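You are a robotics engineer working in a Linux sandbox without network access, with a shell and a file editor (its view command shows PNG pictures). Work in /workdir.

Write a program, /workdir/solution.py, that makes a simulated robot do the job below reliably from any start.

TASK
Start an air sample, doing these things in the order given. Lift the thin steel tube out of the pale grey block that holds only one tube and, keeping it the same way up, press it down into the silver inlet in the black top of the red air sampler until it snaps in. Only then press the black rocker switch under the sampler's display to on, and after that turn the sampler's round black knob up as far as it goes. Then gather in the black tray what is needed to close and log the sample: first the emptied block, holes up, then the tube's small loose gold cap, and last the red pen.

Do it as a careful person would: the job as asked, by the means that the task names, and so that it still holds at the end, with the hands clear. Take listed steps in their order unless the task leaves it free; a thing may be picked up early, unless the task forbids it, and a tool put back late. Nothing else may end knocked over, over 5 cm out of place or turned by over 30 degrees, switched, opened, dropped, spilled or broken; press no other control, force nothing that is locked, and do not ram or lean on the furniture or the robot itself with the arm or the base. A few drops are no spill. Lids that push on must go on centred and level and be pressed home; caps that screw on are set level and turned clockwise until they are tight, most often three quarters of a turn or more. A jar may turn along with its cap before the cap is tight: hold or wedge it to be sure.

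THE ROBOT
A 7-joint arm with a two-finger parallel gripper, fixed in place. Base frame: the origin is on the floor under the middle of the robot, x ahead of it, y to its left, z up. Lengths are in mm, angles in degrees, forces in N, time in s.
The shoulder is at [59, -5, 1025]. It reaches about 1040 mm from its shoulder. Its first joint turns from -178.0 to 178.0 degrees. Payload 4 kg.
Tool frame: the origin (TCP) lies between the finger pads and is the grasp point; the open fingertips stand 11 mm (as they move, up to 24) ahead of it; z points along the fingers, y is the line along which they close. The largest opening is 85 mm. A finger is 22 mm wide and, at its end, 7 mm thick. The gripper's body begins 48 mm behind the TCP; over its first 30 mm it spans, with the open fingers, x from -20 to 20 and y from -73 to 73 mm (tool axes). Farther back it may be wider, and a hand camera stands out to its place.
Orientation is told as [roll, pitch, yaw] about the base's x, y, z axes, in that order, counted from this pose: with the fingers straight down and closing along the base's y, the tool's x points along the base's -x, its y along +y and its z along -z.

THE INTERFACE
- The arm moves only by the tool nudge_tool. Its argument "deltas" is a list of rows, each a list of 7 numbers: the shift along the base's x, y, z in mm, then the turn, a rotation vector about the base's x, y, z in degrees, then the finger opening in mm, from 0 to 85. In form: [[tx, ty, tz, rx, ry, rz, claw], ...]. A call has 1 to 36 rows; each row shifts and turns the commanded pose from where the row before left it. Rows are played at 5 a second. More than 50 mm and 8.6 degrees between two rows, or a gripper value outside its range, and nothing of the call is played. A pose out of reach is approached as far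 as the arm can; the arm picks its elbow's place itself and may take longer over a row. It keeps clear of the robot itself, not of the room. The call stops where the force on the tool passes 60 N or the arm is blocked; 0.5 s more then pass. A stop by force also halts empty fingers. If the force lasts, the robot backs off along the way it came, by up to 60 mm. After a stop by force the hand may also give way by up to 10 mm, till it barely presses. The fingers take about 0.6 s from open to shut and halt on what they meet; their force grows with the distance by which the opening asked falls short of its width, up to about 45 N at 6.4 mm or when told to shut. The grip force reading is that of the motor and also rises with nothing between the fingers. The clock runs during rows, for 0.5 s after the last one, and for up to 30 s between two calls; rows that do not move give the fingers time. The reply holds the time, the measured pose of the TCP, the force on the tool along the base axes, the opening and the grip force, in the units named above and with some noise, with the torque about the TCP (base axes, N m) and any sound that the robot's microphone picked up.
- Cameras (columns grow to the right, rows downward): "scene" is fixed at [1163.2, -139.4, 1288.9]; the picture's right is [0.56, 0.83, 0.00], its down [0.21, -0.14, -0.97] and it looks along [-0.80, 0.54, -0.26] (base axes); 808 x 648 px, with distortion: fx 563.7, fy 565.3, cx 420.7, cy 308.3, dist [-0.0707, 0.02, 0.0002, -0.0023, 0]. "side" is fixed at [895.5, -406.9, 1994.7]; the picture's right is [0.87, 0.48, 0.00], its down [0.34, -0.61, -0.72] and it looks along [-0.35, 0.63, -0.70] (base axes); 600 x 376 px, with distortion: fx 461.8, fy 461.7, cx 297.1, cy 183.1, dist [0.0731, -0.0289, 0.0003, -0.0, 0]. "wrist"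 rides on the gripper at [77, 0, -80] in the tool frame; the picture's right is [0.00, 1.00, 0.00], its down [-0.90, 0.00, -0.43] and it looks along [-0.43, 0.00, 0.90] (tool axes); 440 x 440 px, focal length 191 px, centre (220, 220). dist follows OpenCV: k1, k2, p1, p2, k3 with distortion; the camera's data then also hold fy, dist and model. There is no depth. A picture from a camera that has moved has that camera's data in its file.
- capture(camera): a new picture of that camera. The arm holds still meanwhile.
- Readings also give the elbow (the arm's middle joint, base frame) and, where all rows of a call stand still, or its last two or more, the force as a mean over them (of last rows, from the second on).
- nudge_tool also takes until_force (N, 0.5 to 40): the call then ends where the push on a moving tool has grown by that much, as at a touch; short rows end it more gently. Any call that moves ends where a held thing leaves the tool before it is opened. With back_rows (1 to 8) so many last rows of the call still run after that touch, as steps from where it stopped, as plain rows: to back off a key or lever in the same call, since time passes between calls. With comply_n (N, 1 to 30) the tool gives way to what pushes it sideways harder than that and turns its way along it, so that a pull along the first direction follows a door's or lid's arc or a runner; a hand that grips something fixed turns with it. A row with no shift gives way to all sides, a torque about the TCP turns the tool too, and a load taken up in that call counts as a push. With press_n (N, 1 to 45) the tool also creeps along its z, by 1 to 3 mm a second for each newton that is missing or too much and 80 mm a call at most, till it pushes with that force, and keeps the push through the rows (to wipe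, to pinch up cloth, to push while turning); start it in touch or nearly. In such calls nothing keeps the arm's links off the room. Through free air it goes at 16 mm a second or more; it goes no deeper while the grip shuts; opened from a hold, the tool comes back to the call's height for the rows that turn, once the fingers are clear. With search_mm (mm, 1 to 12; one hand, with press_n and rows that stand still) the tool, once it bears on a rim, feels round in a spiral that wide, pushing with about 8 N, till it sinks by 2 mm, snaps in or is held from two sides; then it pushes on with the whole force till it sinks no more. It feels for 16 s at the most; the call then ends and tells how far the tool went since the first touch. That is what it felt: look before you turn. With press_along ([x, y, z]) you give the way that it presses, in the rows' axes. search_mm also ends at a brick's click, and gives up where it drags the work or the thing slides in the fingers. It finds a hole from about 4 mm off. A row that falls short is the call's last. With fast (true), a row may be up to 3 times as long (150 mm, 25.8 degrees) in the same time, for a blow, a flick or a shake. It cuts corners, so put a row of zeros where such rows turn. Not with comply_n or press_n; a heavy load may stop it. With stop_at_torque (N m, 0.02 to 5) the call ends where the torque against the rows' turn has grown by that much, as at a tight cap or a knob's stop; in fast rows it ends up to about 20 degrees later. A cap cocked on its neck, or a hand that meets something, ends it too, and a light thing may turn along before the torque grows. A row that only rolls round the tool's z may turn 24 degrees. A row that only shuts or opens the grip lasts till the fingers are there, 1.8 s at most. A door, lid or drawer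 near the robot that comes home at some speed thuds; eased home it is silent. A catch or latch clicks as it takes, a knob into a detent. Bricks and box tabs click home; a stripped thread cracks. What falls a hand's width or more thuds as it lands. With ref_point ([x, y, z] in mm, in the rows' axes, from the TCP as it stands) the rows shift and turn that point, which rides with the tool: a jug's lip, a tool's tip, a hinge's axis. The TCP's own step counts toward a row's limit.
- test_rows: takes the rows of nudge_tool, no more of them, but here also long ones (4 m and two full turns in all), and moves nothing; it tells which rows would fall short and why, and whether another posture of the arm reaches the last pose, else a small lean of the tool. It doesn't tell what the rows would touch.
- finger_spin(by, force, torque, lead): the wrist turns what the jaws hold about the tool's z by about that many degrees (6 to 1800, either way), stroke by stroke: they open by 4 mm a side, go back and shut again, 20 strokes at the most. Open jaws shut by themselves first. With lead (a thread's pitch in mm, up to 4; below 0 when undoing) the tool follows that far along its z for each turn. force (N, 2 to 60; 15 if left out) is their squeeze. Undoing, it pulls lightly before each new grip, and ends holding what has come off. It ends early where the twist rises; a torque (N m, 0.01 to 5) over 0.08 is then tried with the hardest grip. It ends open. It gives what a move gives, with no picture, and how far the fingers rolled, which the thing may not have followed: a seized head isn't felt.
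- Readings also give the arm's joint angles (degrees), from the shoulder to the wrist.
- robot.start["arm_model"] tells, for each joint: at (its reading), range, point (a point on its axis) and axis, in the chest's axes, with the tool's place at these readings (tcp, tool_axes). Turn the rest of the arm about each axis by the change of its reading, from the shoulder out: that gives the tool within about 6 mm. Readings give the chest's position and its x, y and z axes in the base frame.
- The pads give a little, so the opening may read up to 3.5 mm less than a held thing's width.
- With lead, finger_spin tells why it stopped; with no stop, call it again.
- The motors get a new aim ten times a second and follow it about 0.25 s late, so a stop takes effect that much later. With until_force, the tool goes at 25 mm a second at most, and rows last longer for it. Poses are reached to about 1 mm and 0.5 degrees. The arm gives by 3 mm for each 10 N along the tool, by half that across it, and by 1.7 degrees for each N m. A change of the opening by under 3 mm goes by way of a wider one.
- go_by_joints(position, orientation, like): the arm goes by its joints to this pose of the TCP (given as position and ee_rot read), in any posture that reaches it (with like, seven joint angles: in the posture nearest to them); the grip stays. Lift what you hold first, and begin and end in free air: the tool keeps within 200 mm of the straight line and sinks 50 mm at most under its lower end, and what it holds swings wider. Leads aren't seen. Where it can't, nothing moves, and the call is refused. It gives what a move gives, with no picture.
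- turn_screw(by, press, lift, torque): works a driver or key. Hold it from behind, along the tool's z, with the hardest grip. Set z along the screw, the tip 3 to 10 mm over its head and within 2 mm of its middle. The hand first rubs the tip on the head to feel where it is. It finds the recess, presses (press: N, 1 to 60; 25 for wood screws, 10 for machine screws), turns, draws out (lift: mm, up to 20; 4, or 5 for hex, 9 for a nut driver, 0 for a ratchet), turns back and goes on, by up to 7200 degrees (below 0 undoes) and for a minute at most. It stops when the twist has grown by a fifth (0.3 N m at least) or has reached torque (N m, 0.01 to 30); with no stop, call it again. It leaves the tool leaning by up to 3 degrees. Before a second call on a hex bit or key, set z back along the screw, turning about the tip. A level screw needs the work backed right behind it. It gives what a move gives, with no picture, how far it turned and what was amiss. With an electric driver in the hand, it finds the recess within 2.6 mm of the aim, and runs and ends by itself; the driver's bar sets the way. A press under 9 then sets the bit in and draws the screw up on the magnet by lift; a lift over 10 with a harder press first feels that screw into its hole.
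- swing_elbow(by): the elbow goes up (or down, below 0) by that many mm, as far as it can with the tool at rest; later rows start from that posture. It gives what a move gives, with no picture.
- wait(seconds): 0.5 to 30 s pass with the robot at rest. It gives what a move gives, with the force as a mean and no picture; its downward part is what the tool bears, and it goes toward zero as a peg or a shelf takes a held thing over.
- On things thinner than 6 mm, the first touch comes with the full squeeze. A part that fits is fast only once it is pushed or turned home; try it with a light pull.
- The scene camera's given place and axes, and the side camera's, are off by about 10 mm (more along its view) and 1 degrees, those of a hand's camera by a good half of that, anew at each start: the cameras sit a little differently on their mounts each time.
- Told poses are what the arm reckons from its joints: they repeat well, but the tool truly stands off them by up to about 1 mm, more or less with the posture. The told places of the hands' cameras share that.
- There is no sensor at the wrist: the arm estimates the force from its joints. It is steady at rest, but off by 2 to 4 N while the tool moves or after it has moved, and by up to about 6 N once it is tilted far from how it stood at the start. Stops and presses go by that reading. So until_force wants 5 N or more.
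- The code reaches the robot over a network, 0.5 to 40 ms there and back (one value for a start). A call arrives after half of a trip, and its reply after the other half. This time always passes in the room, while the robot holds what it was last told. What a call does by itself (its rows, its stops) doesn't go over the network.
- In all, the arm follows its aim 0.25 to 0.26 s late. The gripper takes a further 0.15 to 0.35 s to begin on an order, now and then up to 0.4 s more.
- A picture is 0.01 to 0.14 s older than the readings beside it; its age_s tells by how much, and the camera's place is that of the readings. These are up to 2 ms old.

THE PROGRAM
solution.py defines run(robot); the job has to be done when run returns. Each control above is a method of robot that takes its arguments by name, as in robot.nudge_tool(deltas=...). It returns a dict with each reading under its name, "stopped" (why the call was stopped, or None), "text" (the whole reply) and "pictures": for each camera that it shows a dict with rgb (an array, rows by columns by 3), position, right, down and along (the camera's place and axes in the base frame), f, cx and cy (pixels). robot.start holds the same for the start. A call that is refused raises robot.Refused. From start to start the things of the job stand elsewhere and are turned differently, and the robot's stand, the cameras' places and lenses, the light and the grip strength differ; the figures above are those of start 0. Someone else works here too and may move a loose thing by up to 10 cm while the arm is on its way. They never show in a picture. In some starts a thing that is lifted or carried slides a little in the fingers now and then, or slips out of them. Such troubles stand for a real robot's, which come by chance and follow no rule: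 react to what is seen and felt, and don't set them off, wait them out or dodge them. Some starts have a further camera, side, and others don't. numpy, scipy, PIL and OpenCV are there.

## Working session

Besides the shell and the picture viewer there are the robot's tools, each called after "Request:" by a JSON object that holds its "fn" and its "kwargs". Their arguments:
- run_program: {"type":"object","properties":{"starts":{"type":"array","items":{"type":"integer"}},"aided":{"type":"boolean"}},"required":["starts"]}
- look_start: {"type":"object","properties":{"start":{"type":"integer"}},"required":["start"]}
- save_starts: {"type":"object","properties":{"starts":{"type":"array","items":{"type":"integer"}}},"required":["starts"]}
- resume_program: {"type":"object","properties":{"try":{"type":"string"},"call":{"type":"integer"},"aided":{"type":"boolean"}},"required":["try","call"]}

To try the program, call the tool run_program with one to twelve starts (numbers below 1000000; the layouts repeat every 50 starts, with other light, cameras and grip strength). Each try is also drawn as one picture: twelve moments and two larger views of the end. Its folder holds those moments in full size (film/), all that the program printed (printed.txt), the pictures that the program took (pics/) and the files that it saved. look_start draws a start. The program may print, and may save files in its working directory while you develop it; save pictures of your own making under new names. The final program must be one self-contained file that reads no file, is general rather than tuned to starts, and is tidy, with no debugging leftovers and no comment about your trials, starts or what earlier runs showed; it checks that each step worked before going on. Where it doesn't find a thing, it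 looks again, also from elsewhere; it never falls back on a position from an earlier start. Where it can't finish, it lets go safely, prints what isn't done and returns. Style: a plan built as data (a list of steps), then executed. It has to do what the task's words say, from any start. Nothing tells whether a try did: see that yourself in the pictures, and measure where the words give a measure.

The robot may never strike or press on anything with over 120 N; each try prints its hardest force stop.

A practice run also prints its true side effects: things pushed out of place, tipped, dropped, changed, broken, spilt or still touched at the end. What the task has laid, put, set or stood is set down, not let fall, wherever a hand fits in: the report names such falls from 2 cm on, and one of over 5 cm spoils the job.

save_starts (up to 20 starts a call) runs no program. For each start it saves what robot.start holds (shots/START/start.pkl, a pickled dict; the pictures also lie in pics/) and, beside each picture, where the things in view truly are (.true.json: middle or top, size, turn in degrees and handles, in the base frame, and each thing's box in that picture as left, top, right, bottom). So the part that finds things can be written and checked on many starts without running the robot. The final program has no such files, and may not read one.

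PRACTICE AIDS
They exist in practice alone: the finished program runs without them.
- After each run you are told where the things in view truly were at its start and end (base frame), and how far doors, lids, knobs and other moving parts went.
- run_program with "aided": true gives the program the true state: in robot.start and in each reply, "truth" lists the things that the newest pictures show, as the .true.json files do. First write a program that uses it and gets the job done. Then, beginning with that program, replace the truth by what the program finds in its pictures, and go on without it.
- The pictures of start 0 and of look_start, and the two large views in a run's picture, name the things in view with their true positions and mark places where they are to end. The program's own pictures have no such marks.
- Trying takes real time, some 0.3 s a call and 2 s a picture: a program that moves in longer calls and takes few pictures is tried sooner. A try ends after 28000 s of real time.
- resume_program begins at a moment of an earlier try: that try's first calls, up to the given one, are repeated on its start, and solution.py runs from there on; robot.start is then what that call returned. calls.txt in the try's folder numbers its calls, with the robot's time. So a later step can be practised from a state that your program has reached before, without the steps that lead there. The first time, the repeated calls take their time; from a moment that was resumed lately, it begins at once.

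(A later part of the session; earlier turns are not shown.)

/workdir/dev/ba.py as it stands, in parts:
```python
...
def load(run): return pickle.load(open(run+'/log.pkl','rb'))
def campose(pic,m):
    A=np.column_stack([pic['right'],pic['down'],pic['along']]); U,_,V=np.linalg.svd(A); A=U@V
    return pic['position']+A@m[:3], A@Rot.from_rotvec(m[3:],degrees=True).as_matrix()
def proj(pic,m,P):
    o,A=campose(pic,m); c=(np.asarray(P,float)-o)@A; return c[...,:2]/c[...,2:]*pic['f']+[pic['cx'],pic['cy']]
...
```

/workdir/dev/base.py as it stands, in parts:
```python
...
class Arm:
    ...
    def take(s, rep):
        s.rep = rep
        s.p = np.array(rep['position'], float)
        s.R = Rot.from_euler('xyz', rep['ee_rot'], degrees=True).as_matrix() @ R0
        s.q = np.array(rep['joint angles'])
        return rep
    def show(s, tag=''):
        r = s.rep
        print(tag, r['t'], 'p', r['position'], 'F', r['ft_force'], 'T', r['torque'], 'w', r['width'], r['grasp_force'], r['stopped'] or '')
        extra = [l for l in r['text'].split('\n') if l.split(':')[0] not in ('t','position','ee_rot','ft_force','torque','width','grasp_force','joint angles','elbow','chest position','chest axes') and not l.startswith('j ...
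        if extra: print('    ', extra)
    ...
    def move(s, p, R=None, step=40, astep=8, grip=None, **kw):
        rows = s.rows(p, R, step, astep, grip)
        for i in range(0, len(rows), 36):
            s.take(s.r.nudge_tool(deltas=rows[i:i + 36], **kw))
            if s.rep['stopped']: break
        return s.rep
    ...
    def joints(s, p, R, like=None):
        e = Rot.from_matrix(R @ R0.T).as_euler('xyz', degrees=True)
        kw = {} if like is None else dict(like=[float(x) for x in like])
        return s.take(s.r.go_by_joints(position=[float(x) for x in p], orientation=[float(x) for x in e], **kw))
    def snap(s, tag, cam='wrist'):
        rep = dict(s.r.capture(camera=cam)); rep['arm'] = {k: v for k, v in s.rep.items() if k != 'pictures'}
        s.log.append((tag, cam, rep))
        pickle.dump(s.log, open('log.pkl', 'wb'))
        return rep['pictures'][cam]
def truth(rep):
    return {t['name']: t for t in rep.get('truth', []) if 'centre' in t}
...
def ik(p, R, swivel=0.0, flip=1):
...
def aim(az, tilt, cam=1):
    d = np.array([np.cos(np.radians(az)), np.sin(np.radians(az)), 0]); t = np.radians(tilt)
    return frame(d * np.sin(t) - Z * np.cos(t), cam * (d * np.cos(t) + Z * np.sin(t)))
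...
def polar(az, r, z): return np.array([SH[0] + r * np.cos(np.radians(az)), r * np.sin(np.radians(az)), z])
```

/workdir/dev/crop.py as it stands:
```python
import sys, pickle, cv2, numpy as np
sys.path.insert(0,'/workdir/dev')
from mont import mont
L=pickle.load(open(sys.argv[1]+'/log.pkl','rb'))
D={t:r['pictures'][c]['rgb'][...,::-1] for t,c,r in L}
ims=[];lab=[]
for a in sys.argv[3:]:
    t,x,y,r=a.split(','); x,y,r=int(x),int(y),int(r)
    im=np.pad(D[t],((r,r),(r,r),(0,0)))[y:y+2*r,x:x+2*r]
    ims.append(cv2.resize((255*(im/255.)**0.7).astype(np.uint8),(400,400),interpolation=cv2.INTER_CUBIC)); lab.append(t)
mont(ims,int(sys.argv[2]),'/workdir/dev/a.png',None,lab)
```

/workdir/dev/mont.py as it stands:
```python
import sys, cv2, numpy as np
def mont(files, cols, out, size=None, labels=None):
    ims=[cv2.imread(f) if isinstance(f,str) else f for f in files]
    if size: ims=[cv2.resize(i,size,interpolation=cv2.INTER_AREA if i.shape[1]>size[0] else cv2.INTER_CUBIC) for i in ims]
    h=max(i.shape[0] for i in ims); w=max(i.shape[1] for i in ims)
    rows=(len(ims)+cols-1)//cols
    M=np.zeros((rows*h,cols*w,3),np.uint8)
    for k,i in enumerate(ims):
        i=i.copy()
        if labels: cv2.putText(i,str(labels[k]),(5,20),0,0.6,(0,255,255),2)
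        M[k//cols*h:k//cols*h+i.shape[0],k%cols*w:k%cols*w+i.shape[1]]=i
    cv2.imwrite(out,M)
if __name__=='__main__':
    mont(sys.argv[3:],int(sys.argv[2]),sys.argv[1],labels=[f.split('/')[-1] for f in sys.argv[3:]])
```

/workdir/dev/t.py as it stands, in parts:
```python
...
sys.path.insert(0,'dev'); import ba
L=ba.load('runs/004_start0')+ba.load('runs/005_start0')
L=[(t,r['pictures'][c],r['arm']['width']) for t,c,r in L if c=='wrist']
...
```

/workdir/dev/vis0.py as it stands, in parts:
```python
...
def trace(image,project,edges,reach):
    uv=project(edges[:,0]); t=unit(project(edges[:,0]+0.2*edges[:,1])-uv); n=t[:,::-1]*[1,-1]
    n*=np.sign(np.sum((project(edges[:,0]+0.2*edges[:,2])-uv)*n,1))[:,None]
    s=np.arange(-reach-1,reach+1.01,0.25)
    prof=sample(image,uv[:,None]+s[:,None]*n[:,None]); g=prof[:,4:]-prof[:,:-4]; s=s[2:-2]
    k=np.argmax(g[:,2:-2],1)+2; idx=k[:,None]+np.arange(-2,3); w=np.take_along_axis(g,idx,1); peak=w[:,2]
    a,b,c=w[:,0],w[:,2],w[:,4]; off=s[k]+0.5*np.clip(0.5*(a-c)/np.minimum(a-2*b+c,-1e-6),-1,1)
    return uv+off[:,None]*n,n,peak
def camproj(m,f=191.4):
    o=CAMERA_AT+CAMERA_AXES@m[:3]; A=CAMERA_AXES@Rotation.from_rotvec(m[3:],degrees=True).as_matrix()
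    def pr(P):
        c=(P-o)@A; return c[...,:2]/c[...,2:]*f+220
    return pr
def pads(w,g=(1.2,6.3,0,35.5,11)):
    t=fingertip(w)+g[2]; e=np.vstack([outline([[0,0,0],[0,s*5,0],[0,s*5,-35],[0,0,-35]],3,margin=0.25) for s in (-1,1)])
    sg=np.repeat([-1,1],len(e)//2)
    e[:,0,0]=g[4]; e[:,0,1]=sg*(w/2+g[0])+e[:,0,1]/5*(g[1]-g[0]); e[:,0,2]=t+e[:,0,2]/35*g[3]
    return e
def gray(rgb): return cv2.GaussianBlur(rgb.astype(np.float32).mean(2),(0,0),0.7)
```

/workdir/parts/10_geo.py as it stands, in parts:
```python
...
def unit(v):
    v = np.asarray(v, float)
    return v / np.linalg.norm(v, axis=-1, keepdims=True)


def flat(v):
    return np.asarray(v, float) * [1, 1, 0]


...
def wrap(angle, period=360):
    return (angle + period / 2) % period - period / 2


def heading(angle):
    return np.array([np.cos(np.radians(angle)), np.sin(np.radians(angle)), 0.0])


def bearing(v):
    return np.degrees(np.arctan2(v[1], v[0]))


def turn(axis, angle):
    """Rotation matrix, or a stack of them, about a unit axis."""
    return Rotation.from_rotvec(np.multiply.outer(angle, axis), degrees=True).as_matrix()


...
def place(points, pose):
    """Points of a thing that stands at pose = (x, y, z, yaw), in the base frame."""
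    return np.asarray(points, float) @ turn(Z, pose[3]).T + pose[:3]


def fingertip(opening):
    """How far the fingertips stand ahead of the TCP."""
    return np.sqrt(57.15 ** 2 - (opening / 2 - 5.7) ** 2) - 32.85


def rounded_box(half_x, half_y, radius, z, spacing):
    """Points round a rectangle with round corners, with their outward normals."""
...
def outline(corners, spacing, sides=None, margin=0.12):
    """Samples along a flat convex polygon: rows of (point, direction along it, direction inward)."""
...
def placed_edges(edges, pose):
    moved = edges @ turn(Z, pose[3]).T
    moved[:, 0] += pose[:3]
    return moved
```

```bash
cd /workdir && cat > dev/t2.py <<'E'
exec(open('dev/vis0.py').read())
import os
g=np.array([0.7,5.76,0,33.3,11]); E=pads(85.1,g)
def coarse(im):
    gy,gx=np.gradient(cv2.GaussianBlur(np.log(im+10),(0,0),1.0))
    r=np.arange(-15,15.1,1); T=np.stack(np.meshgrid(r,r,r),-1).reshape(-1,3)
    pr=camproj(np.zeros(6)); uv0=pr(E[:,0]); t=unit(pr(E[:,0]+.2*E[:,1])-uv0); n=t[:,::-1]*[1,-1]; n*=np.sign(np.sum((pr(E[:,0]+.2*E[:,2])-uv0)*n,1))[:,None]
    uv=pr(E[None,:,0]-(T@CAMERA_AXES.T)[:,None]).astype(int)
    s=np.clip(gx[uv[...,1],uv[...,0]]*n[:,0]+gy[uv[...,1],uv[...,0]]*n[:,1],-0.05,0.12).mean(1)
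    return T[np.argmax(s)],s.max()
out=[]
for i in sorted(map(int,os.listdir('shots'))):
    im=gray(pickle.load(open(f'shots/{i}/start.pkl','rb'))['pictures']['wrist']['rgb'])
    x,sc=coarse(im); x0=x
    for reach in (2.5,1.5):
        uv,n,s=trace(im,camproj(np.r_[x,0,0,0]),E,reach); ok=s>2
        r=least_squares(lambda y:np.sum((camproj(np.r_[y[:3],0,0,y[3]])(E[:,0])-uv)*n,1)[ok],np.r_[x,0],loss='cauchy',f_scale=0.4); x=r.x[:3]
    out.append(r.x); 
    if i<40: print(i,x0,round(sc,3),r.x,np.median(np.abs(r.fun)).round(2),ok.sum())
out=np.array(out); print(len(out),out.mean(0),out.std(0),np.median(out,0))
E
python3 dev/t2.py
```

```text
0 [-4. -1.  4.] 0.114 [-4.81 -0.57  4.06 -0.62] 0.09 55
1 [-3. -5.  2.] 0.112 [-3.31 -5.35  1.57 -0.15] 0.12 54
2 [ 5. -1. -9.] 0.11 [ 5.84 -1.16 -8.52  0.35] 0.12 53
3 [ 3. -2.  6.] 0.11 [ 3.27 -2.15  5.84  0.46] 0.09 55
4 [2. 3. 3.] 0.111 [1.83 3.17 2.71 0.04] 0.19 53
5 [9. 1. 8.] 0.12 [8.75 1.02 8.04 0.14] 0.06 56
6 [-5.  1.  7.] 0.11 [-4.28  0.96  7.19  0.28] 0.08 54
7 [ 7. -3. 15.] 0.107 [ 7.04 -2.47 16.06  0.02] 0.08 54
8 [3. 4. 3.] 0.111 [ 3.08  3.91  3.16 -0.25] 0.11 53
9 [-2.  4. -7.] 0.111 [-1.61  4.33 -7.26  0.21] 0.09 53
10 [ 6. -4. -6.] 0.107 [ 6.58 -4.22 -5.54  0.92] 0.11 53
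11 [-5. -2. 11.] 0.107 [-4.8  -2.15 11.14  0.49] 0.28 53
12 [ 1. -2.  5.] 0.111 [ 0.51 -2.19  4.47 -0.35] 0.19 54
13 [0. 3. 0.] 0.111 [-0.58  3.24 -0.26 -0.76] 0.13 54
14 [ 1. -6.  1.] 0.114 [ 0.83 -5.6   1.11 -0.23] 0.1 54
15 [ 3. -3.  9.] 0.111 [ 3.45 -3.08  9.22  0.44] 0.07 53
16 [-2.  1.  8.] 0.113 [-2.19  1.56  8.45 -0.33] 0.07 55
17 [ 0. -3.  1.] 0.111 [-0.45 -3.07  1.14 -0.06] 0.11 54
18 [0. 3. 4.] 0.111 [0.55 3.01 3.82 0.25] 0.06 53
19 [ 2. -1.  1.] 0.117 [ 2.4  -0.65  0.62  0.03] 0.3 56
20 [-2. -1. 14.] 0.117 [-2.71 -1.   13.59 -0.3 ] 0.08 56
21 [ 4. -2.  4.] 0.11 [ 3.35 -2.22  3.91 -0.22] 0.07 54
22 [ 2. -6.  8.] 0.112 [ 1.71 -6.02  7.89 -0.06] 0.11 54
23 [-1. -1.  6.] 0.112 [-1.32 -0.77  5.19 -0.26] 0.08 55
24 [2. 3. 3.] 0.108 [2.05 2.94 3.75 0.25] 0.12 53
25 [ 2. -6.  4.] 0.114 [ 0.9  -5.53  3.56 -0.75] 0.13 56
26 [-1.  7. 15.] 0.11 [-1.04  6.82 15.52 -0.13] 0.09 54
27 [2. 1. 0.] 0.113 [ 1.72  0.96 -0.68 -0.47] 0.07 55
28 [-3.  6.  6.] 0.117 [-1.97  5.65  6.68  0.76] 0.26 56
29 [-7. -2. 15.] 0.088 [-7.48 -2.95 17.87 -0.15] 0.19 46
30 [ 3.  0. -6.] 0.12 [ 2.79 -0.06 -6.28 -0.11] 0.09 56
31 [ 3. -2. 15.] 0.09 [ 3.95 -2.54 16.58  0.44] 0.1 46
32 [-1. -1.  1.] 0.115 [-0.4  -1.43  2.06  0.79] 0.19 56
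33 [ 3. -1.  1.] 0.112 [ 3.07 -1.27  1.41 -0.22] 0.07 54
34 [-4.  2.  6.] 0.119 [-4.13  2.49  5.86  0.04] 0.08 56
35 [-5.  1. 15.] 0.103 [-3.74  0.51 16.63  0.82] 0.12 52
36 [-2. -2.  7.] 0.109 [-1.7  -2.06  6.66 -0.1 ] 0.28 53
37 [2. 2. 6.] 0.118 [ 1.29  2.01  5.35 -0.67] 0.3 56
38 [-1.  0.  4.] 0.12 [-1.22  0.18  4.59 -0.24] 0.11 56
39 [-1. -1. -8.] 0.118 [-0.35 -1.34 -7.66  0.19] 0.11 56
40 [ 0.42 -0.43  4.74  0.01] [3.48 3.07 6.57 0.42] [ 0.53 -0.88  4.26 -0.06]
```

```bash
cd /workdir && cat > dev/t3.py <<'E'
exec(open('dev/vis0.py').read())
sys.path.insert(0,'dev'); import ba
L=ba.load('runs/004_start0'); D={t:r['pictures'][c] for t,c,r in L if c=='wrist'}
def rect(cx,hx,hy): return [[cx-hx,-hy,0],[cx+hx,-hy,0],[cx+hx,hy,0],[cx-hx,hy,0]]
def model(h=6,pitch=42):
    e=[outline(rect(0,65,21),5,margin=0.06)]
    for c in (0,pitch):
        o=outline(rect(c,6,6),4,margin=0.3); o[:,0]=[c,0,0]+(o[:,0]-[c,0,0])*h/6; o[:,2]*=-1; e.append(o)
    return np.vstack(e)
m=np.array([-5.08,-0.76,-1,-0.13,0.08,-0.71]); x=np.r_[m,307,624,882,-103,6,42]
tags=['ov80','b0','b1','b2','c0','c1','f0']
for reach in (4,2,1.5):
    M=[]
    for t in tags:
        pic=D[t]; E=placed_edges(model(*x[10:]),x[6:10]); uv,n,s=trace(gray(pic['rgb']),lambda P:ba.proj(pic,x[:6],P),E,reach)
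        M.append((pic,uv,n,(s>10)&(uv.min(1)>3)&(uv.max(1)<437)))
    def res(y):
        E=placed_edges(model(*y[10:]),y[6:10])
        return np.concatenate([np.sum((ba.proj(p,y[:6],E[:,0])-uv)*n,1)[ok] for p,uv,n,ok in M]+[(y[8:9]-882)*3])
    r=least_squares(res,x,loss='cauchy',f_scale=0.4); x=r.x; print(x,np.median(np.abs(r.fun)), np.sqrt(np.diag(np.linalg.inv(r.jac.T@r.jac)))*0.3)
for pic,uv,n,ok in M:
    E=placed_edges(model(*x[10:]),x[6:10]); print(np.median(np.abs(np.sum((ba.proj(pic,x[:6],E[:,0])-uv)*n,1)[ok])).round(2),ok.sum())
tri=ba.tri
c,s=np.cos(np.radians(-21)),np.sin(np.radians(-21)); Rl=np.array([[c,-s,0],[s,c,0],[0,0,1]]); C=np.array([541,667,0])
for mm in (x[:6],m):
  P,e=tri([(D['top1'],np.array([232.58,340.44])),(D['top0'],np.array([229.1,366])),(D['ov45'],np.array([160.06,105.55])),(D['ov80'],np.array([426,135]))],mm); print('inlet',(P-C)@Rl,e)
  P,e=tri([(D['f1'],np.array([228.3,228.5])),(D['f2'],np.array([358,232.5])),(D['f0'],np.array([272,132.5]))],mm); print('knob ctr',(P-C)@Rl,e)
  P,e=tri([(D['b1'],np.array([219.7,213.5])),(D['b2'],np.array([219,141.3])),(D['f3'],np.array([72.5,266.3]))],mm); print('tube top',P,e)
E
python3 dev/t3.py
```

```text
[  -5.27    0.72   -0.57   -0.19    0.07   -0.82  307.08  622.97  882.03 -103.39    6.3    41.89] 0.19890629707994964 [1.43 0.21 0.12 0.03 0.02 0.02 1.28 0.66 0.08 0.05 0.03 0.06]
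[  -5.93    0.77   -0.54   -0.17    0.06   -0.83  306.46  623.25  882.04 -103.4     6.31   41.89] 0.20776189791822516 [1.53 0.21 0.12 0.03 0.02 0.02 1.38 0.69 0.08 0.05 0.04 0.07]
[  -5.9     0.76   -0.55   -0.17    0.06   -0.83  306.49  623.23  882.04 -103.4     6.3    41.89] 0.21046564736241102 [1.53 0.21 0.12 0.03 0.02 0.02 1.38 0.7  0.08 0.05 0.04 0.07]
0.25 92
0.17 92
0.22 92
0.2 91
0.21 72
0.15 38
0.24 92
inlet [  -0.77  -15.69 1197.52] [array([-0.2, -0.1]), array([0. , 0.3]), array([0.2, 0.1]), array([-0. , -0.2])]
knob ctr [  39.96 -102.23 1027.32] [array([ 0.3, -1.2]), array([ 0. , -0.7]), array([-0.4,  1.5])]
tube top [316.27 664.91 951.99] [array([-0.4, -0.1]), array([0.5, 0.4]), array([-0.4, -0.3])]
inlet [   0.37  -15.04 1198.84] [array([ 0.2, -0.3]), array([0.4, 0.1]), array([-0.2,  0.3]), array([ 0.2, -0.2])]
knob ctr [  40.82 -101.53 1028.79] [array([ 0.3, -1.2]), array([ 0., -1.]), array([-0.4,  1.7])]
tube top [317.54 665.79 953.49] [array([-0.4,  0.2]), array([0.3, 0.3]), array([-0.1, -0.3])]
```

```bash
cd /workdir && cat > dev/t4.py <<'E'
exec(open('dev/vis0.py').read())
sys.path.insert(0,'dev'); import ba
L=ba.load('runs/004_start0')+ba.load('runs/005_start0'); D={t:r['pictures'][c] for t,c,r in L if c=='wrist'}
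m=np.array([-5.1,0.2,-0.6,-0.17,0.06,-0.8])
g=np.array([0.7,5.76,0,33.3,11])
for w,tags in ((85.1,('b0','b1','c0','c1','p0','t0','f1','f2')),(0,('f3','s0','s1')),(60.5,('k0','k5')),(40.3,('g0',))):
    M=[trace(gray(D[t]['rgb']),camproj(np.array([-5.08,-0.76,4.2,-0.13,0.08,-0.71])),pads(w,g),2) for t in tags]
    r=least_squares(lambda y:np.concatenate([np.sum((camproj(m)(pads(w,np.r_[y,11])[:,0])-uv)*n,1)[s>3] for uv,n,s in M]),g[:4],loss='cauchy',f_scale=0.4); print(w,r.x,np.median(np.abs(r.fun)))
pose=np.array([535.4,652.5,0,-21.0])
def ortho(t,P): 
    uv=ba.proj(D[t],m,place(P,pose)).astype(np.float32)-.5
    return cv2.remap((255*(D[t]['rgb'][...,::-1]/255.)**0.6).astype(np.uint8),uv[...,0],uv[...,1],cv2.INTER_CUBIC)
ims=[]
xs=np.arange(-110,110,.4); 
for t in ('f0','f1','s0'):
    zs=np.arange(1200,930,-.4); A,B=np.meshgrid(xs,zs); im=ortho(t,np.stack([A,0*A-70,B],-1))
    for x in range(-100,101,20): cv2.line(im,(int((x+110)/.4),0),(int((x+110)/.4),800),(0,255,0),1); cv2.putText(im,str(x),(int((x+110)/.4),665),0,0.45,(255,255,0),1)
    for z in range(940,1201,20): cv2.line(im,(0,int((1200-z)/.4)),(25,int((1200-z)/.4)),(0,255,0),1); cv2.putText(im,str(z),(0,int((1200-z)/.4)),0,0.45,(255,255,0),1)
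    ims.append(im)
top=np.hstack(ims); ims=[]
for t,z in (('ov45',1195),('i0',1195),('k6',0)):
    if z: A,B=np.meshgrid(xs,-xs); im=ortho(t,np.stack([A,B,0*A+z],-1))
    else: A,B=np.meshgrid(xs,np.arange(1200,980,-.4)); im=ortho(t,np.stack([A,0*A-70,B],-1))
    for x in range(-100,101,20): cv2.line(im,(int((x+110)/.4),0),(int((x+110)/.4),800),(0,255,0),1); cv2.line(im,(0,int((x+110)/.4)),(25,int((x+110)/.4)),(0,255,0),1)
    ims.append(im)
cv2.imwrite('dev/a.png',np.vstack([top,np.hstack(ims)]))
E
python3 dev/t4.py
```

```text
85.1 [ 1.42  6.61 -3.08 33.93] 0.2155257272634502
0 [ 0.72  5.74 -3.3  34.01] 0.1254448756175576
60.5 [ 1.37  6.57 -2.87 34.36] 0.2100479166175802
40.3 [ 1.54  6.71 -3.23 33.93] 0.14195145775794207
```

View /workdir/dev/a.png

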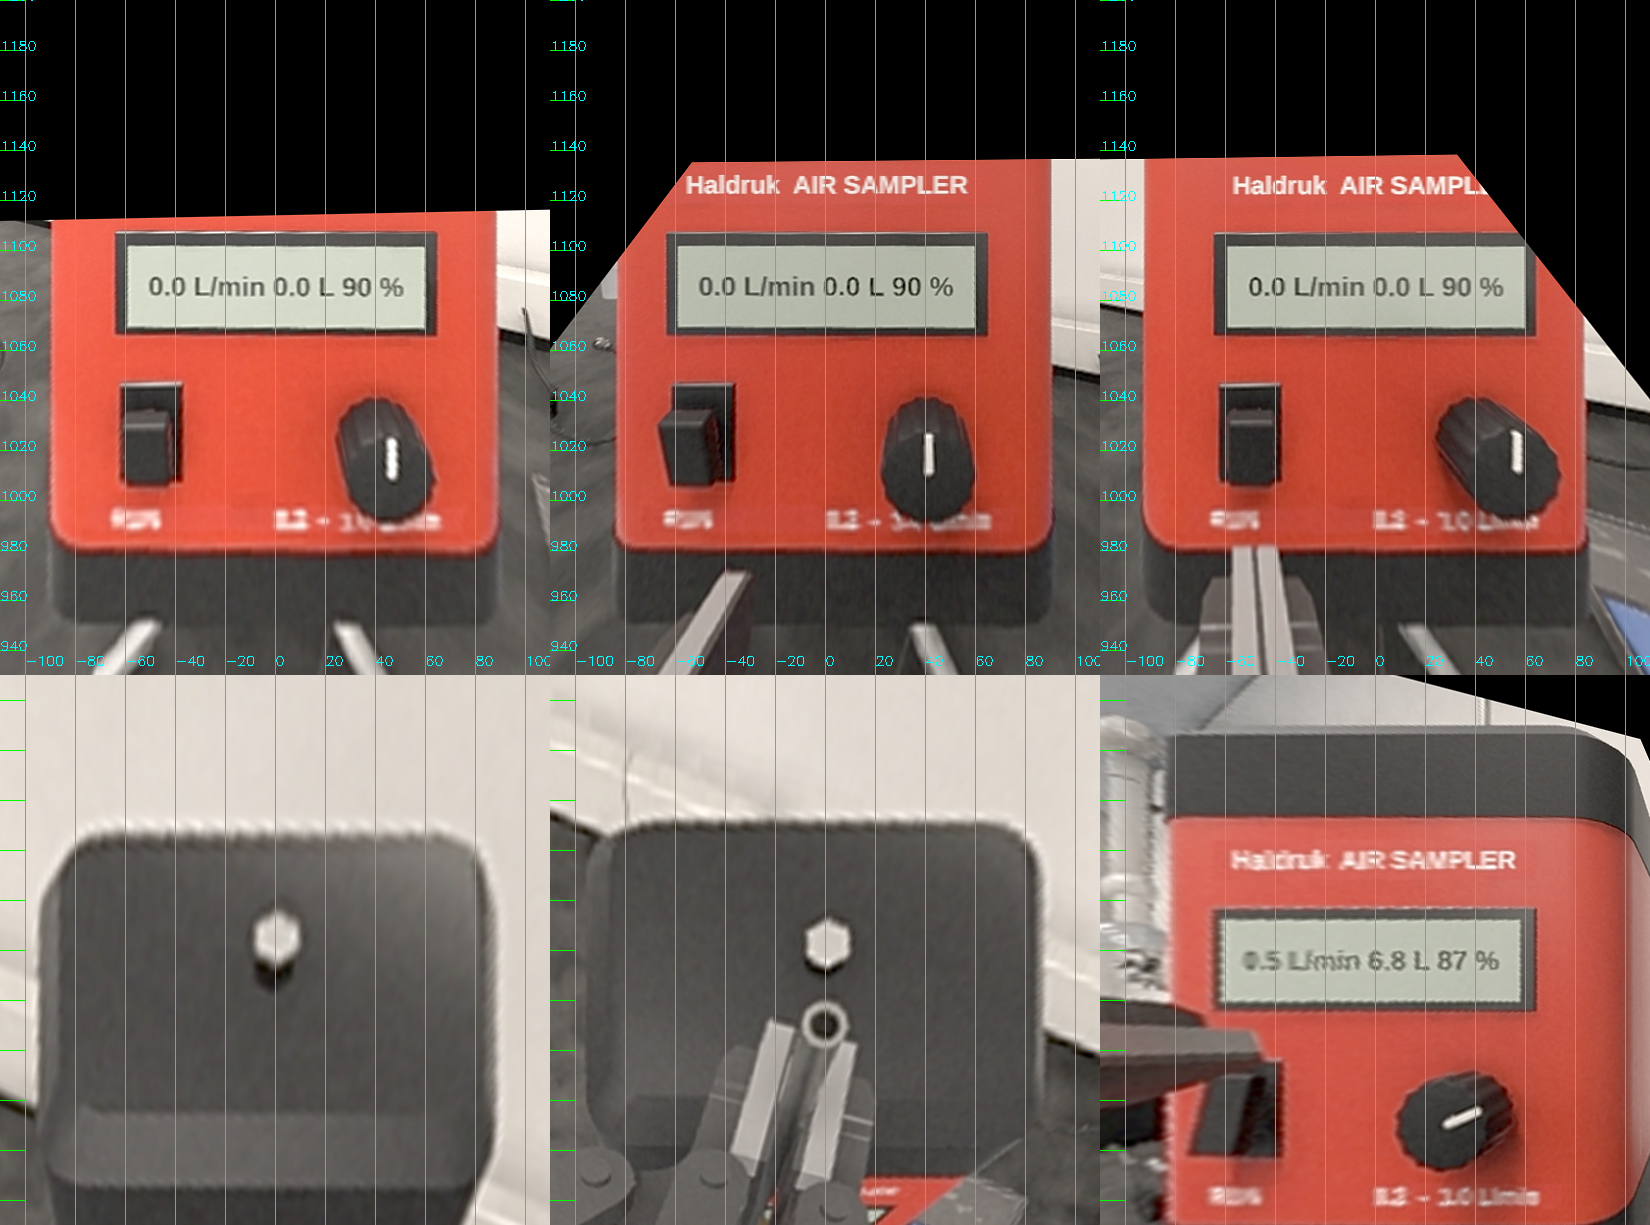

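```bash
cd /workdir && cat > dev/t5.py <<'E'
exec(open('dev/vis0.py').read())
sys.path.insert(0,'dev'); import ba
L=ba.load('runs/004_start0')+ba.load('runs/005_start0'); D={t:r['pictures'][c] for t,c,r in L if c=='wrist'}
L2=ba.load('runs/004_start0'); D.update({t+'_':r['pictures'][c] for t,c,r in L2 if c=='wrist'})
m=np.array([-5.1,0.2,-0.6,-0.17,0.06,-0.8])
P0,N0=rounded_box(95,70,22,0,8)
def model(x,eye):
    pose=np.array([x[0],x[1],0,x[2]]); hx,hy,r,zl,zh=x[3:8]
    core=P0-22*N0; core=core*[(hx-r)/73,(hy-r)/48,0]; P=core+r*N0
    T=np.cross(Z,N0); out=[]
    for z,s in ((zl,1),(zh,-1)): out.append(np.stack([P+Z*z,T,np.tile(s*Z,(len(P),1))],1))
    e=(eye-pose[:3])@turn(Z,pose[3])
    vis=np.sum(unit(flat(e-P))*N0,1)>0.3; vis=np.r_[vis,vis]
    cs=np.array([[a*(hx-r),b*(hy-r),0] for a in(-1,1) for b in(-1,1)]); d=flat(cs-e); az=wrap(np.degrees(np.arctan2(d[:,1],d[:,0]))-bearing(-e)); hw=np.degrees(np.arcsin(r/np.linalg.norm(d,axis=1)))
    for s in (-1,1):
        k=np.argmax(s*az+hw); n=heading(bearing(-e)+az[k]+s*hw[k]+s*90)
        out.append(np.array([[cs[k]+r*n+Z*z,Z,-n] for z in np.linspace(990,1135,15)]))
    vis=np.r_[vis,np.ones(30,bool)]
    return placed_edges(np.vstack(out),pose),vis
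def red(rgb):
    a=cv2.GaussianBlur(rgb.astype(np.float32),(0,0),0.7); return a[...,0]-a[...,1:].max(2)
x=np.array([535.4,652.5,-21,95,70,22,979,1144])
tags=['ov10','ov45','ov80','b0_','b1_','b2_','f0','f1','f2','s0','k4','k6','k5','k3','g0','g2','b']
for reach in (8,5,3,2):
    M=[]
    for t in tags:
        pic=D[t]; o,A=ba.campose(pic,m); E,vis=model(x,o); uv,n,s=trace(red(pic['rgb']),lambda P:ba.proj(pic,m,P),E,reach)
        M.append((pic,o,uv,n,vis&(s>12)&(uv.min(1)>3)&(uv[:,0]<437)&(uv[:,1]<245)&((E[:,0]-o)@A[:,2]>20)))
    r=least_squares(lambda y:np.concatenate([np.sum((ba.proj(p,m,model(y,o)[0][:,0])-uv)*n,1)[ok] for p,o,uv,n,ok in M]),x,loss='cauchy',f_scale=0.7); x=r.x; print(x,np.median(np.abs(r.fun)),len(r.fun))
# display
y=np.array([-60,60,1068,1101,-71.]); pose=np.array([x[0],x[1],0,x[2]])
def disp(y):
    e=outline([[0,0,0],[120,0,0],[120,0,33],[0,0,33]],6); e[:,0]=e[:,0]*[(y[1]-y[0])/120,0,(y[3]-y[2])/33]+[y[0],y[4],y[2]]; return placed_edges(e,pose)
for reach in (4,2):
    M=[(D[t],*trace(gray(D[t]['rgb']),lambda P:ba.proj(D[t],m,P),disp(y),reach)) for t in ('f0','f1','f2','s0','k4','k6','k5','k3','ov45')]
    r=least_squares(lambda y:np.concatenate([np.sum((ba.proj(p,m,disp(y)[:,0])-uv)*n,1)[(s>15)&(uv.max(1)<437)] for p,uv,n,s in M]),y,loss='cauchy',f_scale=0.7); y=r.x; print(y,np.median(np.abs(r.fun)))
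E
python3 dev/t5.py;  python3 dev/crop.py runs/005_start0 3 k6,210,230,70 k5,210,230,70 k3,150,260,90
```

```text
[ 535.83  652.97  -21.19   99.25   69.72   24.01  979.47 1143.74] 0.26491161987071177 527
[ 535.81  652.93  -21.23   99.23   69.71   23.97  979.47 1143.68] 0.26338491640978245 528
[ 535.81  652.93  -21.23   99.24   69.71   23.99  979.47 1143.69] 0.266786413647379 528
[ 535.81  652.93  -21.23   99.24   69.72   23.99  979.47 1143.69] 0.2653427198685188 528
[ -59.12   58.96 1069.79 1102.01  -71.44] 0.2138809907356937
[ -59.11   58.98 1069.79 1102.01  -71.47] 0.21704300511264843
```

View /workdir/dev/a.png

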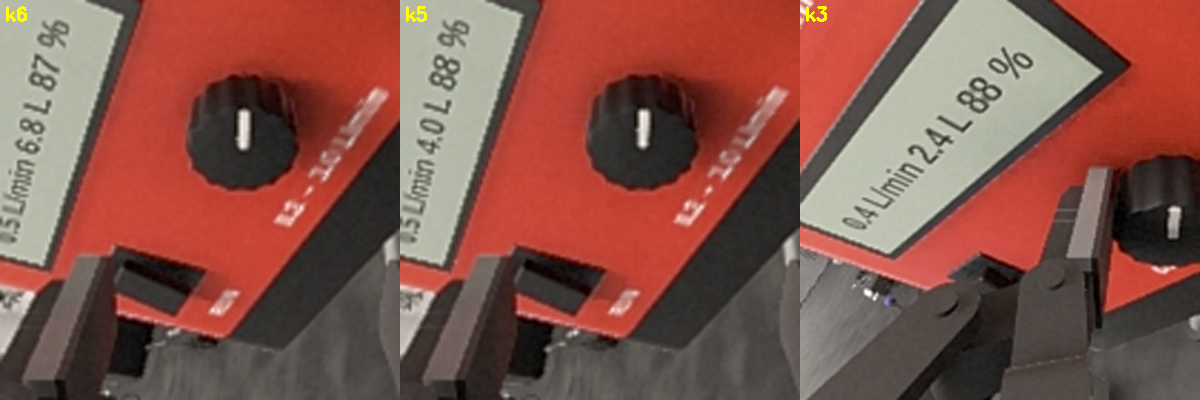

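```bash
cd /workdir && cat > dev/lay.py <<'E'
import json, glob, numpy as np
def layout(i):
    th={}
    for f in glob.glob(f'/workdir/shots/{i}/pics/*.true.json'):
        for t in json.load(open(f))['things']:
            if 'centre' in t: th[t['name']]=t
    return th
def sampler_pose(th):
    s=th['air sampler']; a=np.radians(s['yaw']); c=np.array(s['centre'])+15.3*np.array([np.sin(a),-np.cos(a),0]); return np.array([c[0],c[1],852,s['yaw']])
E
cat > dev/reach.py <<'E'
exec(open('dev/vis0.py').read())
sys.path.insert(0,'dev'); from lay import *
SH=np.array([60.,0,1025]); L1,L2,L3=420.8,314.3,309.4
def box(lo,hi,sp=9):
    ax=[np.linspace(a,b,max(2,int((b-a)/sp)+2)) for a,b in zip(lo,hi)]; P=np.stack(np.meshgrid(*ax),-1).reshape(-1,3)
    return P[(np.isclose(P,lo)|np.isclose(P,hi)).sum(1)>=2]
def hand(w):
    t=fingertip(w); h=w/2
    half=[box([-11,h,t-38],[11,h+7,t],5),box([-14,h,t-55],[14,h+14,t-20]),box([-20,0,-105],[20,min(73,h+45),t-55])]
    half=np.vstack(half); ring=np.array([heading(a)*38 for a in range(0,360,20)])
    return np.vstack([half,half*[1,-1,1],box([-54,-17,-127],[-30,17,-86]),box([60,-16,-122],[98,16,-78]),box([30,-46,-172],[80,46,-140]),*[ring+Z*z for z in range(-100,-340,-20)]])
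def body(P):
    q=np.abs(P[...,:2])-[75.2,45.7]; d=np.linalg.norm(np.maximum(q,0),axis=-1)+np.minimum(q.max(-1),0)-24
    dz=np.abs(P[...,2]-219)-121
    b=np.hypot(np.maximum(d,0),np.maximum(dz,0))+np.minimum(np.maximum(d,dz),0)
    return np.minimum(b,P[...,2]-35)
def switch(P): return np.linalg.norm(np.maximum(np.abs(P-[-50,-70,174])-[12,11,17],0),axis=-1)
def reach(p,R):
    W=p-R[...,2]*L3; d=W-SH; D=np.linalg.norm(d,axis=-1,keepdims=True); u=d/D
    a=(L1**2-L2**2+D*D)/(2*D); h=np.sqrt(np.maximum(L1**2-a*a,0)); up=unit(Z-u*u[...,2:]); E=SH+a*u+h*up
    q6=np.degrees(np.arccos(np.sum(unit(W-E)*R[...,2],-1)))
    return D[...,0],q6
H=hand(50); n=-Y; K=np.array([40,-69.7,174])
TH=np.arange(-120,121,10); 
cands=[]
for b in range(-12,91,3):
  for cam in (1,-1):
    e=np.array([Z*np.cos(np.radians(t))+X*np.sin(np.radians(t)) for t in TH]); c,s=np.cos(np.radians(b)),np.sin(np.radians(b))
    z=-(e*c+n*s); x=cam*(n*c-e*s); R=np.stack([x,np.cross(z,x),z],-1)
    # lowest tip corner is 3.5 over the face, and past the knob's axis by 5 mm; for flat approaches keep 8 mm of overlap
    for h0 in (4,7,10):
        corner=K+n*h0-e*min(6,11*s+6*c if b>0 else 6) if b<45 else K+n*h0-e*0+(-(e*s-n*c)*0)
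        out=n*c-e*s
        if b>=45: p=K+n*(h0+11*c)-z*fingertip(34)-e*3*c
        else: p=K+n*h0-e*(6-11*max(s,0)*.8)+out*11-z*fingertip(34)
        P=p[:,None]+H@R.transpose(0,2,1); cl=np.minimum(body(P),switch(P)); far=H[:,2]<-30
        ok=(cl.min(1)>2.5)&(cl[:,far].min(1)>5)
        cands.append((b,cam,h0,p,R,ok))
def best(pose,Dmax=725,q6max=112,span=3):
    A=turn(Z,pose[3]); res=[]
    for b,cam,h0,p,R,ok in cands:
        D,q6=reach(place(p,pose),A@R); g=ok&(D<Dmax)&(q6<q6max)&(D>270)
        run=0;br=0;bi=0
        for i,v in enumerate(g):
            run=run+1 if v else 0
            if run>br: br,bi=run,i
        if br>span: res.append((br,b,cam,h0,TH[bi-br+1],TH[bi]))
    return res
if __name__=='__main__':
  for i in range(40):
    pose=sampler_pose(layout(i)); rad=pose[:3]-SH; gam=wrap(pose[3]-90-bearing(rad)); r=best(pose)
    s=''
    if not r:
        for lim in (1,2,3,4):
            o=[(dy,d) for dy in (-7*lim,0,7*lim) for d in (0,11*lim) if best(pose+np.r_[-unit(flat(rad))*d,dy])]
            if o: s=str(o); break
    print(i,int(gam),int(np.hypot(*rad[:2])),len(r),[tuple(map(int,x)) for x in sorted(r)[-2:]],s)
E
python3 dev/reach.py | sort -k2 -n
```

```text
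37 -179 604 120 [(24, 57, 1, 7, -110, 120), (24, 57, 1, 10, -110, 120)] 
34 -176 706 166 [(25, 90, 1, 7, -120, 120), (25, 90, 1, 10, -120, 120)] 
11 -170 852 128 [(25, 90, 1, 7, -120, 120), (25, 90, 1, 10, -120, 120)] 
0 -164 807 129 [(25, 90, 1, 7, -120, 120), (25, 90, 1, 10, -120, 120)] 
27 -146 771 123 [(25, 90, 1, 7, -120, 120), (25, 90, 1, 10, -120, 120)] 
36 -129 806 123 [(25, 90, 1, 7, -120, 120), (25, 90, 1, 10, -120, 120)] 
2 -127 785 123 [(25, 90, 1, 7, -120, 120), (25, 90, 1, 10, -120, 120)] 
8 -126 739 123 [(25, 90, 1, 7, -120, 120), (25, 90, 1, 10, -120, 120)] 
12 -123 699 123 [(25, 90, 1, 7, -120, 120), (25, 90, 1, 10, -120, 120)] 
20 -114 698 123 [(25, 90, 1, 7, -120, 120), (25, 90, 1, 10, -120, 120)] 
22 -111 724 117 [(12, 84, -1, 4, -120, -10), (12, 84, 1, 4, -120, -10)] 
24 -108 803 87 [(9, 63, 1, 7, -120, -40), (9, 63, 1, 10, -120, -40)] 
6 -94 719 75 [(9, 57, 1, 7, -120, -40), (9, 57, 1, 10, -120, -40)] 
19 -92 688 81 [(10, 33, 1, 7, -110, -20), (10, 33, 1, 10, -110, -20)] 
28 -87 622 93 [(10, 63, -1, 4, -120, -30), (10, 63, 1, 4, -120, -30)] 
35 -87 751 49 [(8, 33, 1, 10, -110, -40), (8, 36, 1, 4, -110, -40)] 
30 -76 631 63 [(9, 39, 1, 7, -110, -30), (9, 39, 1, 10, -110, -30)] 
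23 -72 784 11 [(5, 24, 1, 7, -100, -60), (5, 24, 1, 10, -100, -60)] 
33 -72 691 33 [(7, 36, 1, 7, -110, -50), (7, 36, 1, 10, -110, -50)] 
21 -51 718 0 [] [(-7, 0), (-7, 11)]
10 -45 694 0 [] [(-7, 0), (-7, 11)]
38 -39 698 0 [] [(-14, 0), (-14, 22)]
29 -36 655 0 [] [(-7, 0), (-7, 11)]
14 -20 602 0 [] [(-14, 0), (-14, 22)]
25 -10 629 0 [] [(-21, 33)]
3 5 692 0 [] [(28, 0), (28, 44)]
4 16 639 0 [] [(7, 11)]
31 23 742 0 [] [(14, 22)]
5 40 739 2 [(4, 6, -1, 10, 70, 100), (4, 6, 1, 10, 70, 100)] 
1 53 802 14 [(5, 9, 1, 7, 60, 100), (5, 9, 1, 10, 60, 100)] 
13 60 683 68 [(7, 33, 1, 10, 50, 110), (8, 21, 1, 7, 30, 100)] 
39 61 748 48 [(7, 15, 1, 7, 40, 100), (7, 15, 1, 10, 40, 100)] 
18 66 636 92 [(9, 39, 1, 7, 30, 110), (9, 39, 1, 10, 30, 110)] 
15 71 827 50 [(6, 21, 1, 7, 50, 100), (6, 21, 1, 10, 50, 100)] 
26 79 663 120 [(10, 45, -1, 4, 20, 110), (10, 45, 1, 4, 20, 110)] 
17 82 729 112 [(9, 42, 1, 4, 30, 110), (9, 42, 1, 7, 30, 110)] 
32 87 674 136 [(11, 60, 1, 7, 20, 120), (11, 60, 1, 10, 20, 120)] 
9 125 635 143 [(25, 90, 1, 7, -120, 120), (25, 90, 1, 10, -120, 120)] 
7 134 754 168 [(25, 90, 1, 7, -120, 120), (25, 90, 1, 10, -120, 120)] 
16 174 745 168 [(25, 90, 1, 7, -120, 120), (25, 90, 1, 10, -120, 120)] 
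```

```bash
cd /workdir && cat > dev/t4.py <<'E'
exec(open('dev/vis0.py').read())
sys.path.insert(0,'dev'); import ba
L=ba.load('runs/004_start0')+ba.load('runs/005_start0'); D={t:r['pictures'][c] for t,c,r in L if c=='wrist'}
D.update({t+'_':r['pictures'][c] for t,c,r in ba.load('runs/004_start0') if c=='wrist'})
m=np.array([-5.1,0.2,-0.6,-0.17,0.06,-0.8])
pose=np.array([535.8,652.9,852,-21.2])
def ortho(t,P): 
    uv=ba.proj(D[t],m,place(P,pose)).astype(np.float32)-.5
    return cv2.remap((255*(D[t]['rgb'][...,::-1]/255.)**0.5).astype(np.uint8),uv[...,0],uv[...,1],cv2.INTER_CUBIC)
ims=[]
for t,az in (('g0',210),('b2_',210),('k6',330),('b2_',90)):
    A,B=np.meshgrid(np.arange(-10,125,1/3),np.arange(120,-15,-1/3)); im=ortho(t,A[...,None]*heading(az)+B[...,None]*Z)
    for x in range(0,121,20):
        cv2.line(im,(int((x+10)*3),0),(int((x+10)*3),800),(0,255,0),1); cv2.putText(im,str(x),(int((x+10)*3),400),0,0.45,(255,255,0),1)
        cv2.line(im,(0,(120-x)*3),(500,(120-x)*3),(0,255,0),1)
    ims.append(im)
cv2.imwrite('dev/a.png',np.hstack(ims))
E
python3 dev/t4.py
```

```text
(no output)
```

View /workdir/dev/a.png

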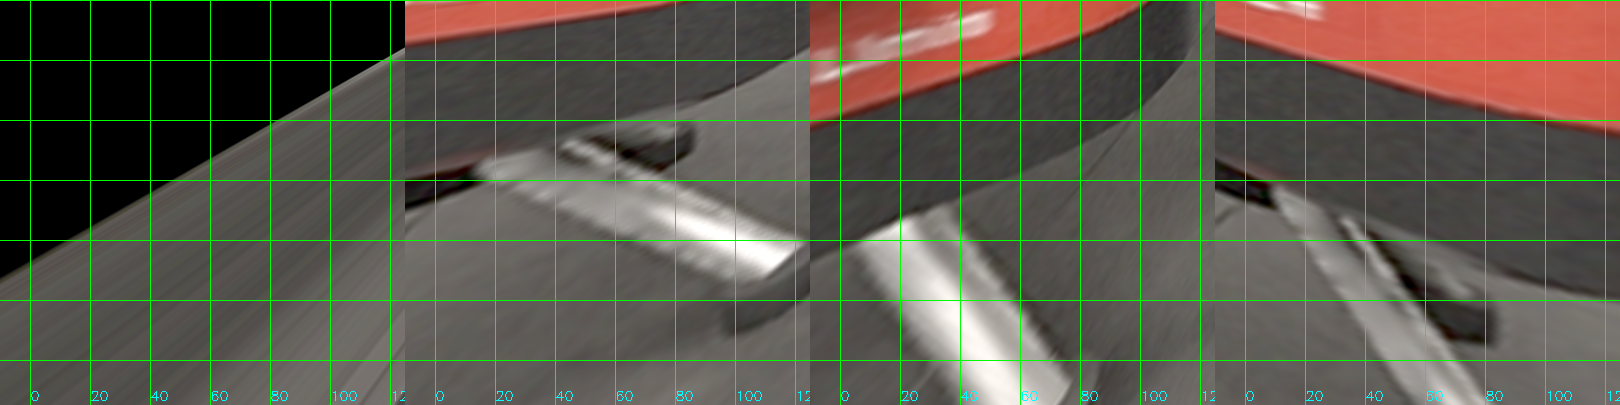

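```bash
cd /workdir && cat > dev/e3.py <<'E'
def run(robot):
    a = Arm(robot); T = truth(robot.start)
    S = np.array(T['air sampler']['centre'])
    n = -unit(T['flow knob']['axis']); ex = np.cross(Z, n)
    C = S + n * 15.3; C[2] = 852
    p, R = polar(0, 350, 1230), aim(0, 30)
    a.joints(p, R, ik(p, R)); a.snap('h')
    az = np.degrees(np.arctan2(n[1], n[0]))
    foot = C - n * 90
    for k, (da, tilt, dist) in enumerate(((0, 40, 110), (-40, 45, 90), (40, 45, 90), (0, 55, 70))):
        R = aim(az + da, tilt)
        a.move(foot + Z * 15 - R[:, 2] * dist, R); a.move(a.p, a.R); a.show('look'); print(a.q); a.snap('l%d' % k)
    a.snap('s', 'scene')
    R = aim(az, 0)
    a.move(C - n * 200 + Z * 120, aim(az, 30))
    for w in (0, 85):
        a.move(C - n * 220 + ex * 120 + Z * 45, R, grip=w); a.hand(w, 3)
        a.take(robot.nudge_tool(deltas=[[0, 0, -2, 0, 0, 0, w]] * 22, until_force=6)); a.show('touch')
        a.take(robot.wait(seconds=1)); a.show('wait')
        a.move(a.p + Z * 30); a.show('up')
    print(robot.test_rows(deltas=[[100, 0, 0, 0, 0, 0, 85], [900, 0, 0, 0, 0, 0, 85]]))
    print(robot.test_rows(deltas=[[0, 0, 100, 0, 0, 0, 85]]))
E
cat dev/base.py dev/e3.py > solution.py
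```

```text
(no output)
```

Request:
{"fn": "run_program", "kwargs": {"starts": [25], "aided": true}}

```text
start 25: the program ran to its end; ended at 40 s after 28 calls; force stops 0; side effects: sampler knob was not taken as far as it goes; picture: runs/006_start25/film.png
truly, at the start (base frame, mm): air sampler middle [656.0, 150.0, 1025.0], turned 93.0 degrees; sampler switch middle [749.0, 105.0, 1026.0], turned to -11.0 degrees (shut -11.0, open 11.0); flow knob middle [748.0, 195.0, 1026.0], turned to -0.0 degrees (shut 0.0, open 180.0); tube block middle [436.0, 444.0, 867.0], turned 18.0 degrees; black tray top [425.0, -228.0, 854.0], turned -58.0 degrees; tube cap middle [450.0, 180.0, 858.0], turned -90.0 degrees; pen middle [444.0, 58.0, 857.0], turned -119.0 degrees; black tray middle [425.0, -228.0, 877.0], turned -58.0 degrees; petri dish middle [640.0, -140.0, 859.0], turned -90.0 degrees; ink pad middle [820.0, -80.0, 860.0], turned -90.0 degrees; lab balance tare button middle [761.0, -380.0, 913.0], slid to -0.0 (shut 0.0, open 2.0)
truly, at the end (base frame, mm): air sampler middle [656.0, 150.0, 1025.0], turned 93.0 degrees; sampler switch middle [749.0, 105.0, 1026.0], turned to -11.0 degrees (shut -11.0, open 11.0); flow knob middle [748.0, 195.0, 1026.0], turned to -0.0 degrees (shut 0.0, open 180.0); tube block middle [436.0, 444.0, 867.0], turned 18.0 degrees; black tray top [425.0, -228.0, 854.0], turned -58.0 degrees; tube cap middle [450.0, 180.0, 858.0], turned -90.0 degrees; pen middle [444.0, 58.0, 857.0], turned -119.0 degrees; sorbent tube middle [396.0, 431.0, 905.0], turned 18.0 degrees; probe line middle [792.0, 536.0, 857.0]
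truly, parts that move: sampler switch turns from -11 (shut) to 11 (open) degrees: -11 at the start, -11 to -11 on the way, -11 at the end; flow knob turns from 0 (shut) to 180 (open) degrees: -0 at the start, -0 to -0 on the way, -0 at the end; lab balance tare button slides from 0 (shut) to 2 (open) mm: -0 at the start, -0 to -0 on the way, -0 at the end
ntre': [748.0, 195.0, 1026.0], 'handles': [[749.0, 195.0, 1026.0]], 'moves': 'turns', 'axis': [-1.0, -0.05, 0.0], 'pivot': [739.0, 194.0, 1026.0], 'now': -0.0, 'shut_open': [0.0, 180.0]}, {'name': 'tube block', 'centre': [436.0, 444.0, 867.0], 'size': [130.0, 42.0, 30.0], 'yaw': 18.0, 'tilt': 0, 'foot_top_z': [852.0, 882.0]}, {'name': 'black tray', 'top': [425.0, -228.0, 854.0], 'size': [220.0, 150.0], 'yaw': -58.0}, {'name': 'tube cap', 'centre': [450.0, 180.0, 858.0], 'size': [13.0, 11.0, 12.0], 'yaw': -90.0, 'tilt': 0, 'foot_top_z': [852.0, 864.0]}, {'name': 'pen', 'centre': [444.0, 58.0, 857.0], 'size': [142.0, 12.0, 10.0], 'yaw': -119.0, 'tilt': 0, 'foot_top_z': [852.0, 862.0]}, {'name': 'sorbent tube', 'centre': [396.0, 431.0, 905.0], 'size': [11.0, 10.0, 95.0], 'yaw': 18.0, 'tilt': 0, 'foot_top_z': [858.0, 953.0]}, {'name': 'probe line', 'centre': [792.0, 536.0, 857.0], 'corners': [[820.0, 699.0, 860.0], [820.0, 699.0, 860.0], [712.0, 506.0, 864.0], [784.0, 445.0, 855.0]], 'top_z': 869.0}], 'pictures': {}}
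{'stopped': None, 'text': 'every row is in reach', 'every row is in reach': '', 'truth': [{'name': 'air sampler', 'centre': [656.0, 150.0, 1025.0], 'size': [198.0, 169.0, 346.0], 'yaw': 93.0, 'tilt': 0, 'foot_top_z': [852.0, 1198.0]}, {'name': 'sampler switch', 'centre': [749.0, 105.0, 1026.0], 'moves': 'turns', 'axis': [0.05, -1.0, 0.0], 'pivot': [747.0, 105.0, 1026.0], 'now': -11.0, 'shut_open': [-11.0, 11.0]}, {'name': 'flow knob', 'centre': [748.0, 195.0, 1026.0], 'handles': [[749.0, 195.0, 1026.0]], 'moves': 'turns', 'axis': [-1.0, -0.05, 0.0], 'pivot': [739.0, 194.0, 1026.0], 'now': -0.0, 'shut_open': [0.0, 180.0]}, {'name': 'tube block', 'centre': [436.0, 444.0, 867.0], 'size': [130.0, 42.0, 30.0], 'yaw': 18.0, 'tilt': 0, 'foot_top_z': [852.0, 882.0]}, {'name': 'black tray', 'top': [425.0, -228.0, 854.0], 'size': [220.0, 150.0], 'yaw': -58.0}, {'name': 'tube cap', 'centre': [450.0, 180.0, 858.0], 'size': [13.0, 11.0, 12.0], 'yaw': -90.0, 'tilt': 0, 'foot_top_z': [852.0, 864.0]}, {'name': 'pen', 'centre': [444.0, 58.0, 857.0], 'size': [142.0, 12.0, 10.0], 'yaw': -119.0, 'tilt': 0, 'foot_top_z': [852.0, 862.0]}, {'name': 'sorbent tube', 'centre': [396.0, 431.0, 905.0], 'size': [11.0, 10.0, 95.0], 'yaw': 18.0, 'tilt': 0, 'foot_top_z': [858.0, 953.0]}, {'name': 'probe line', 'centre': [792.0, 536.0, 857.0], 'corners': [[820.0, 699.0, 860.0], [820.0, 699.0, 860.0], [712.0, 506.0, 864.0], [784.0, 445.0, 855.0]], 'top_z': 869.0}], 'pictures': {}}
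```

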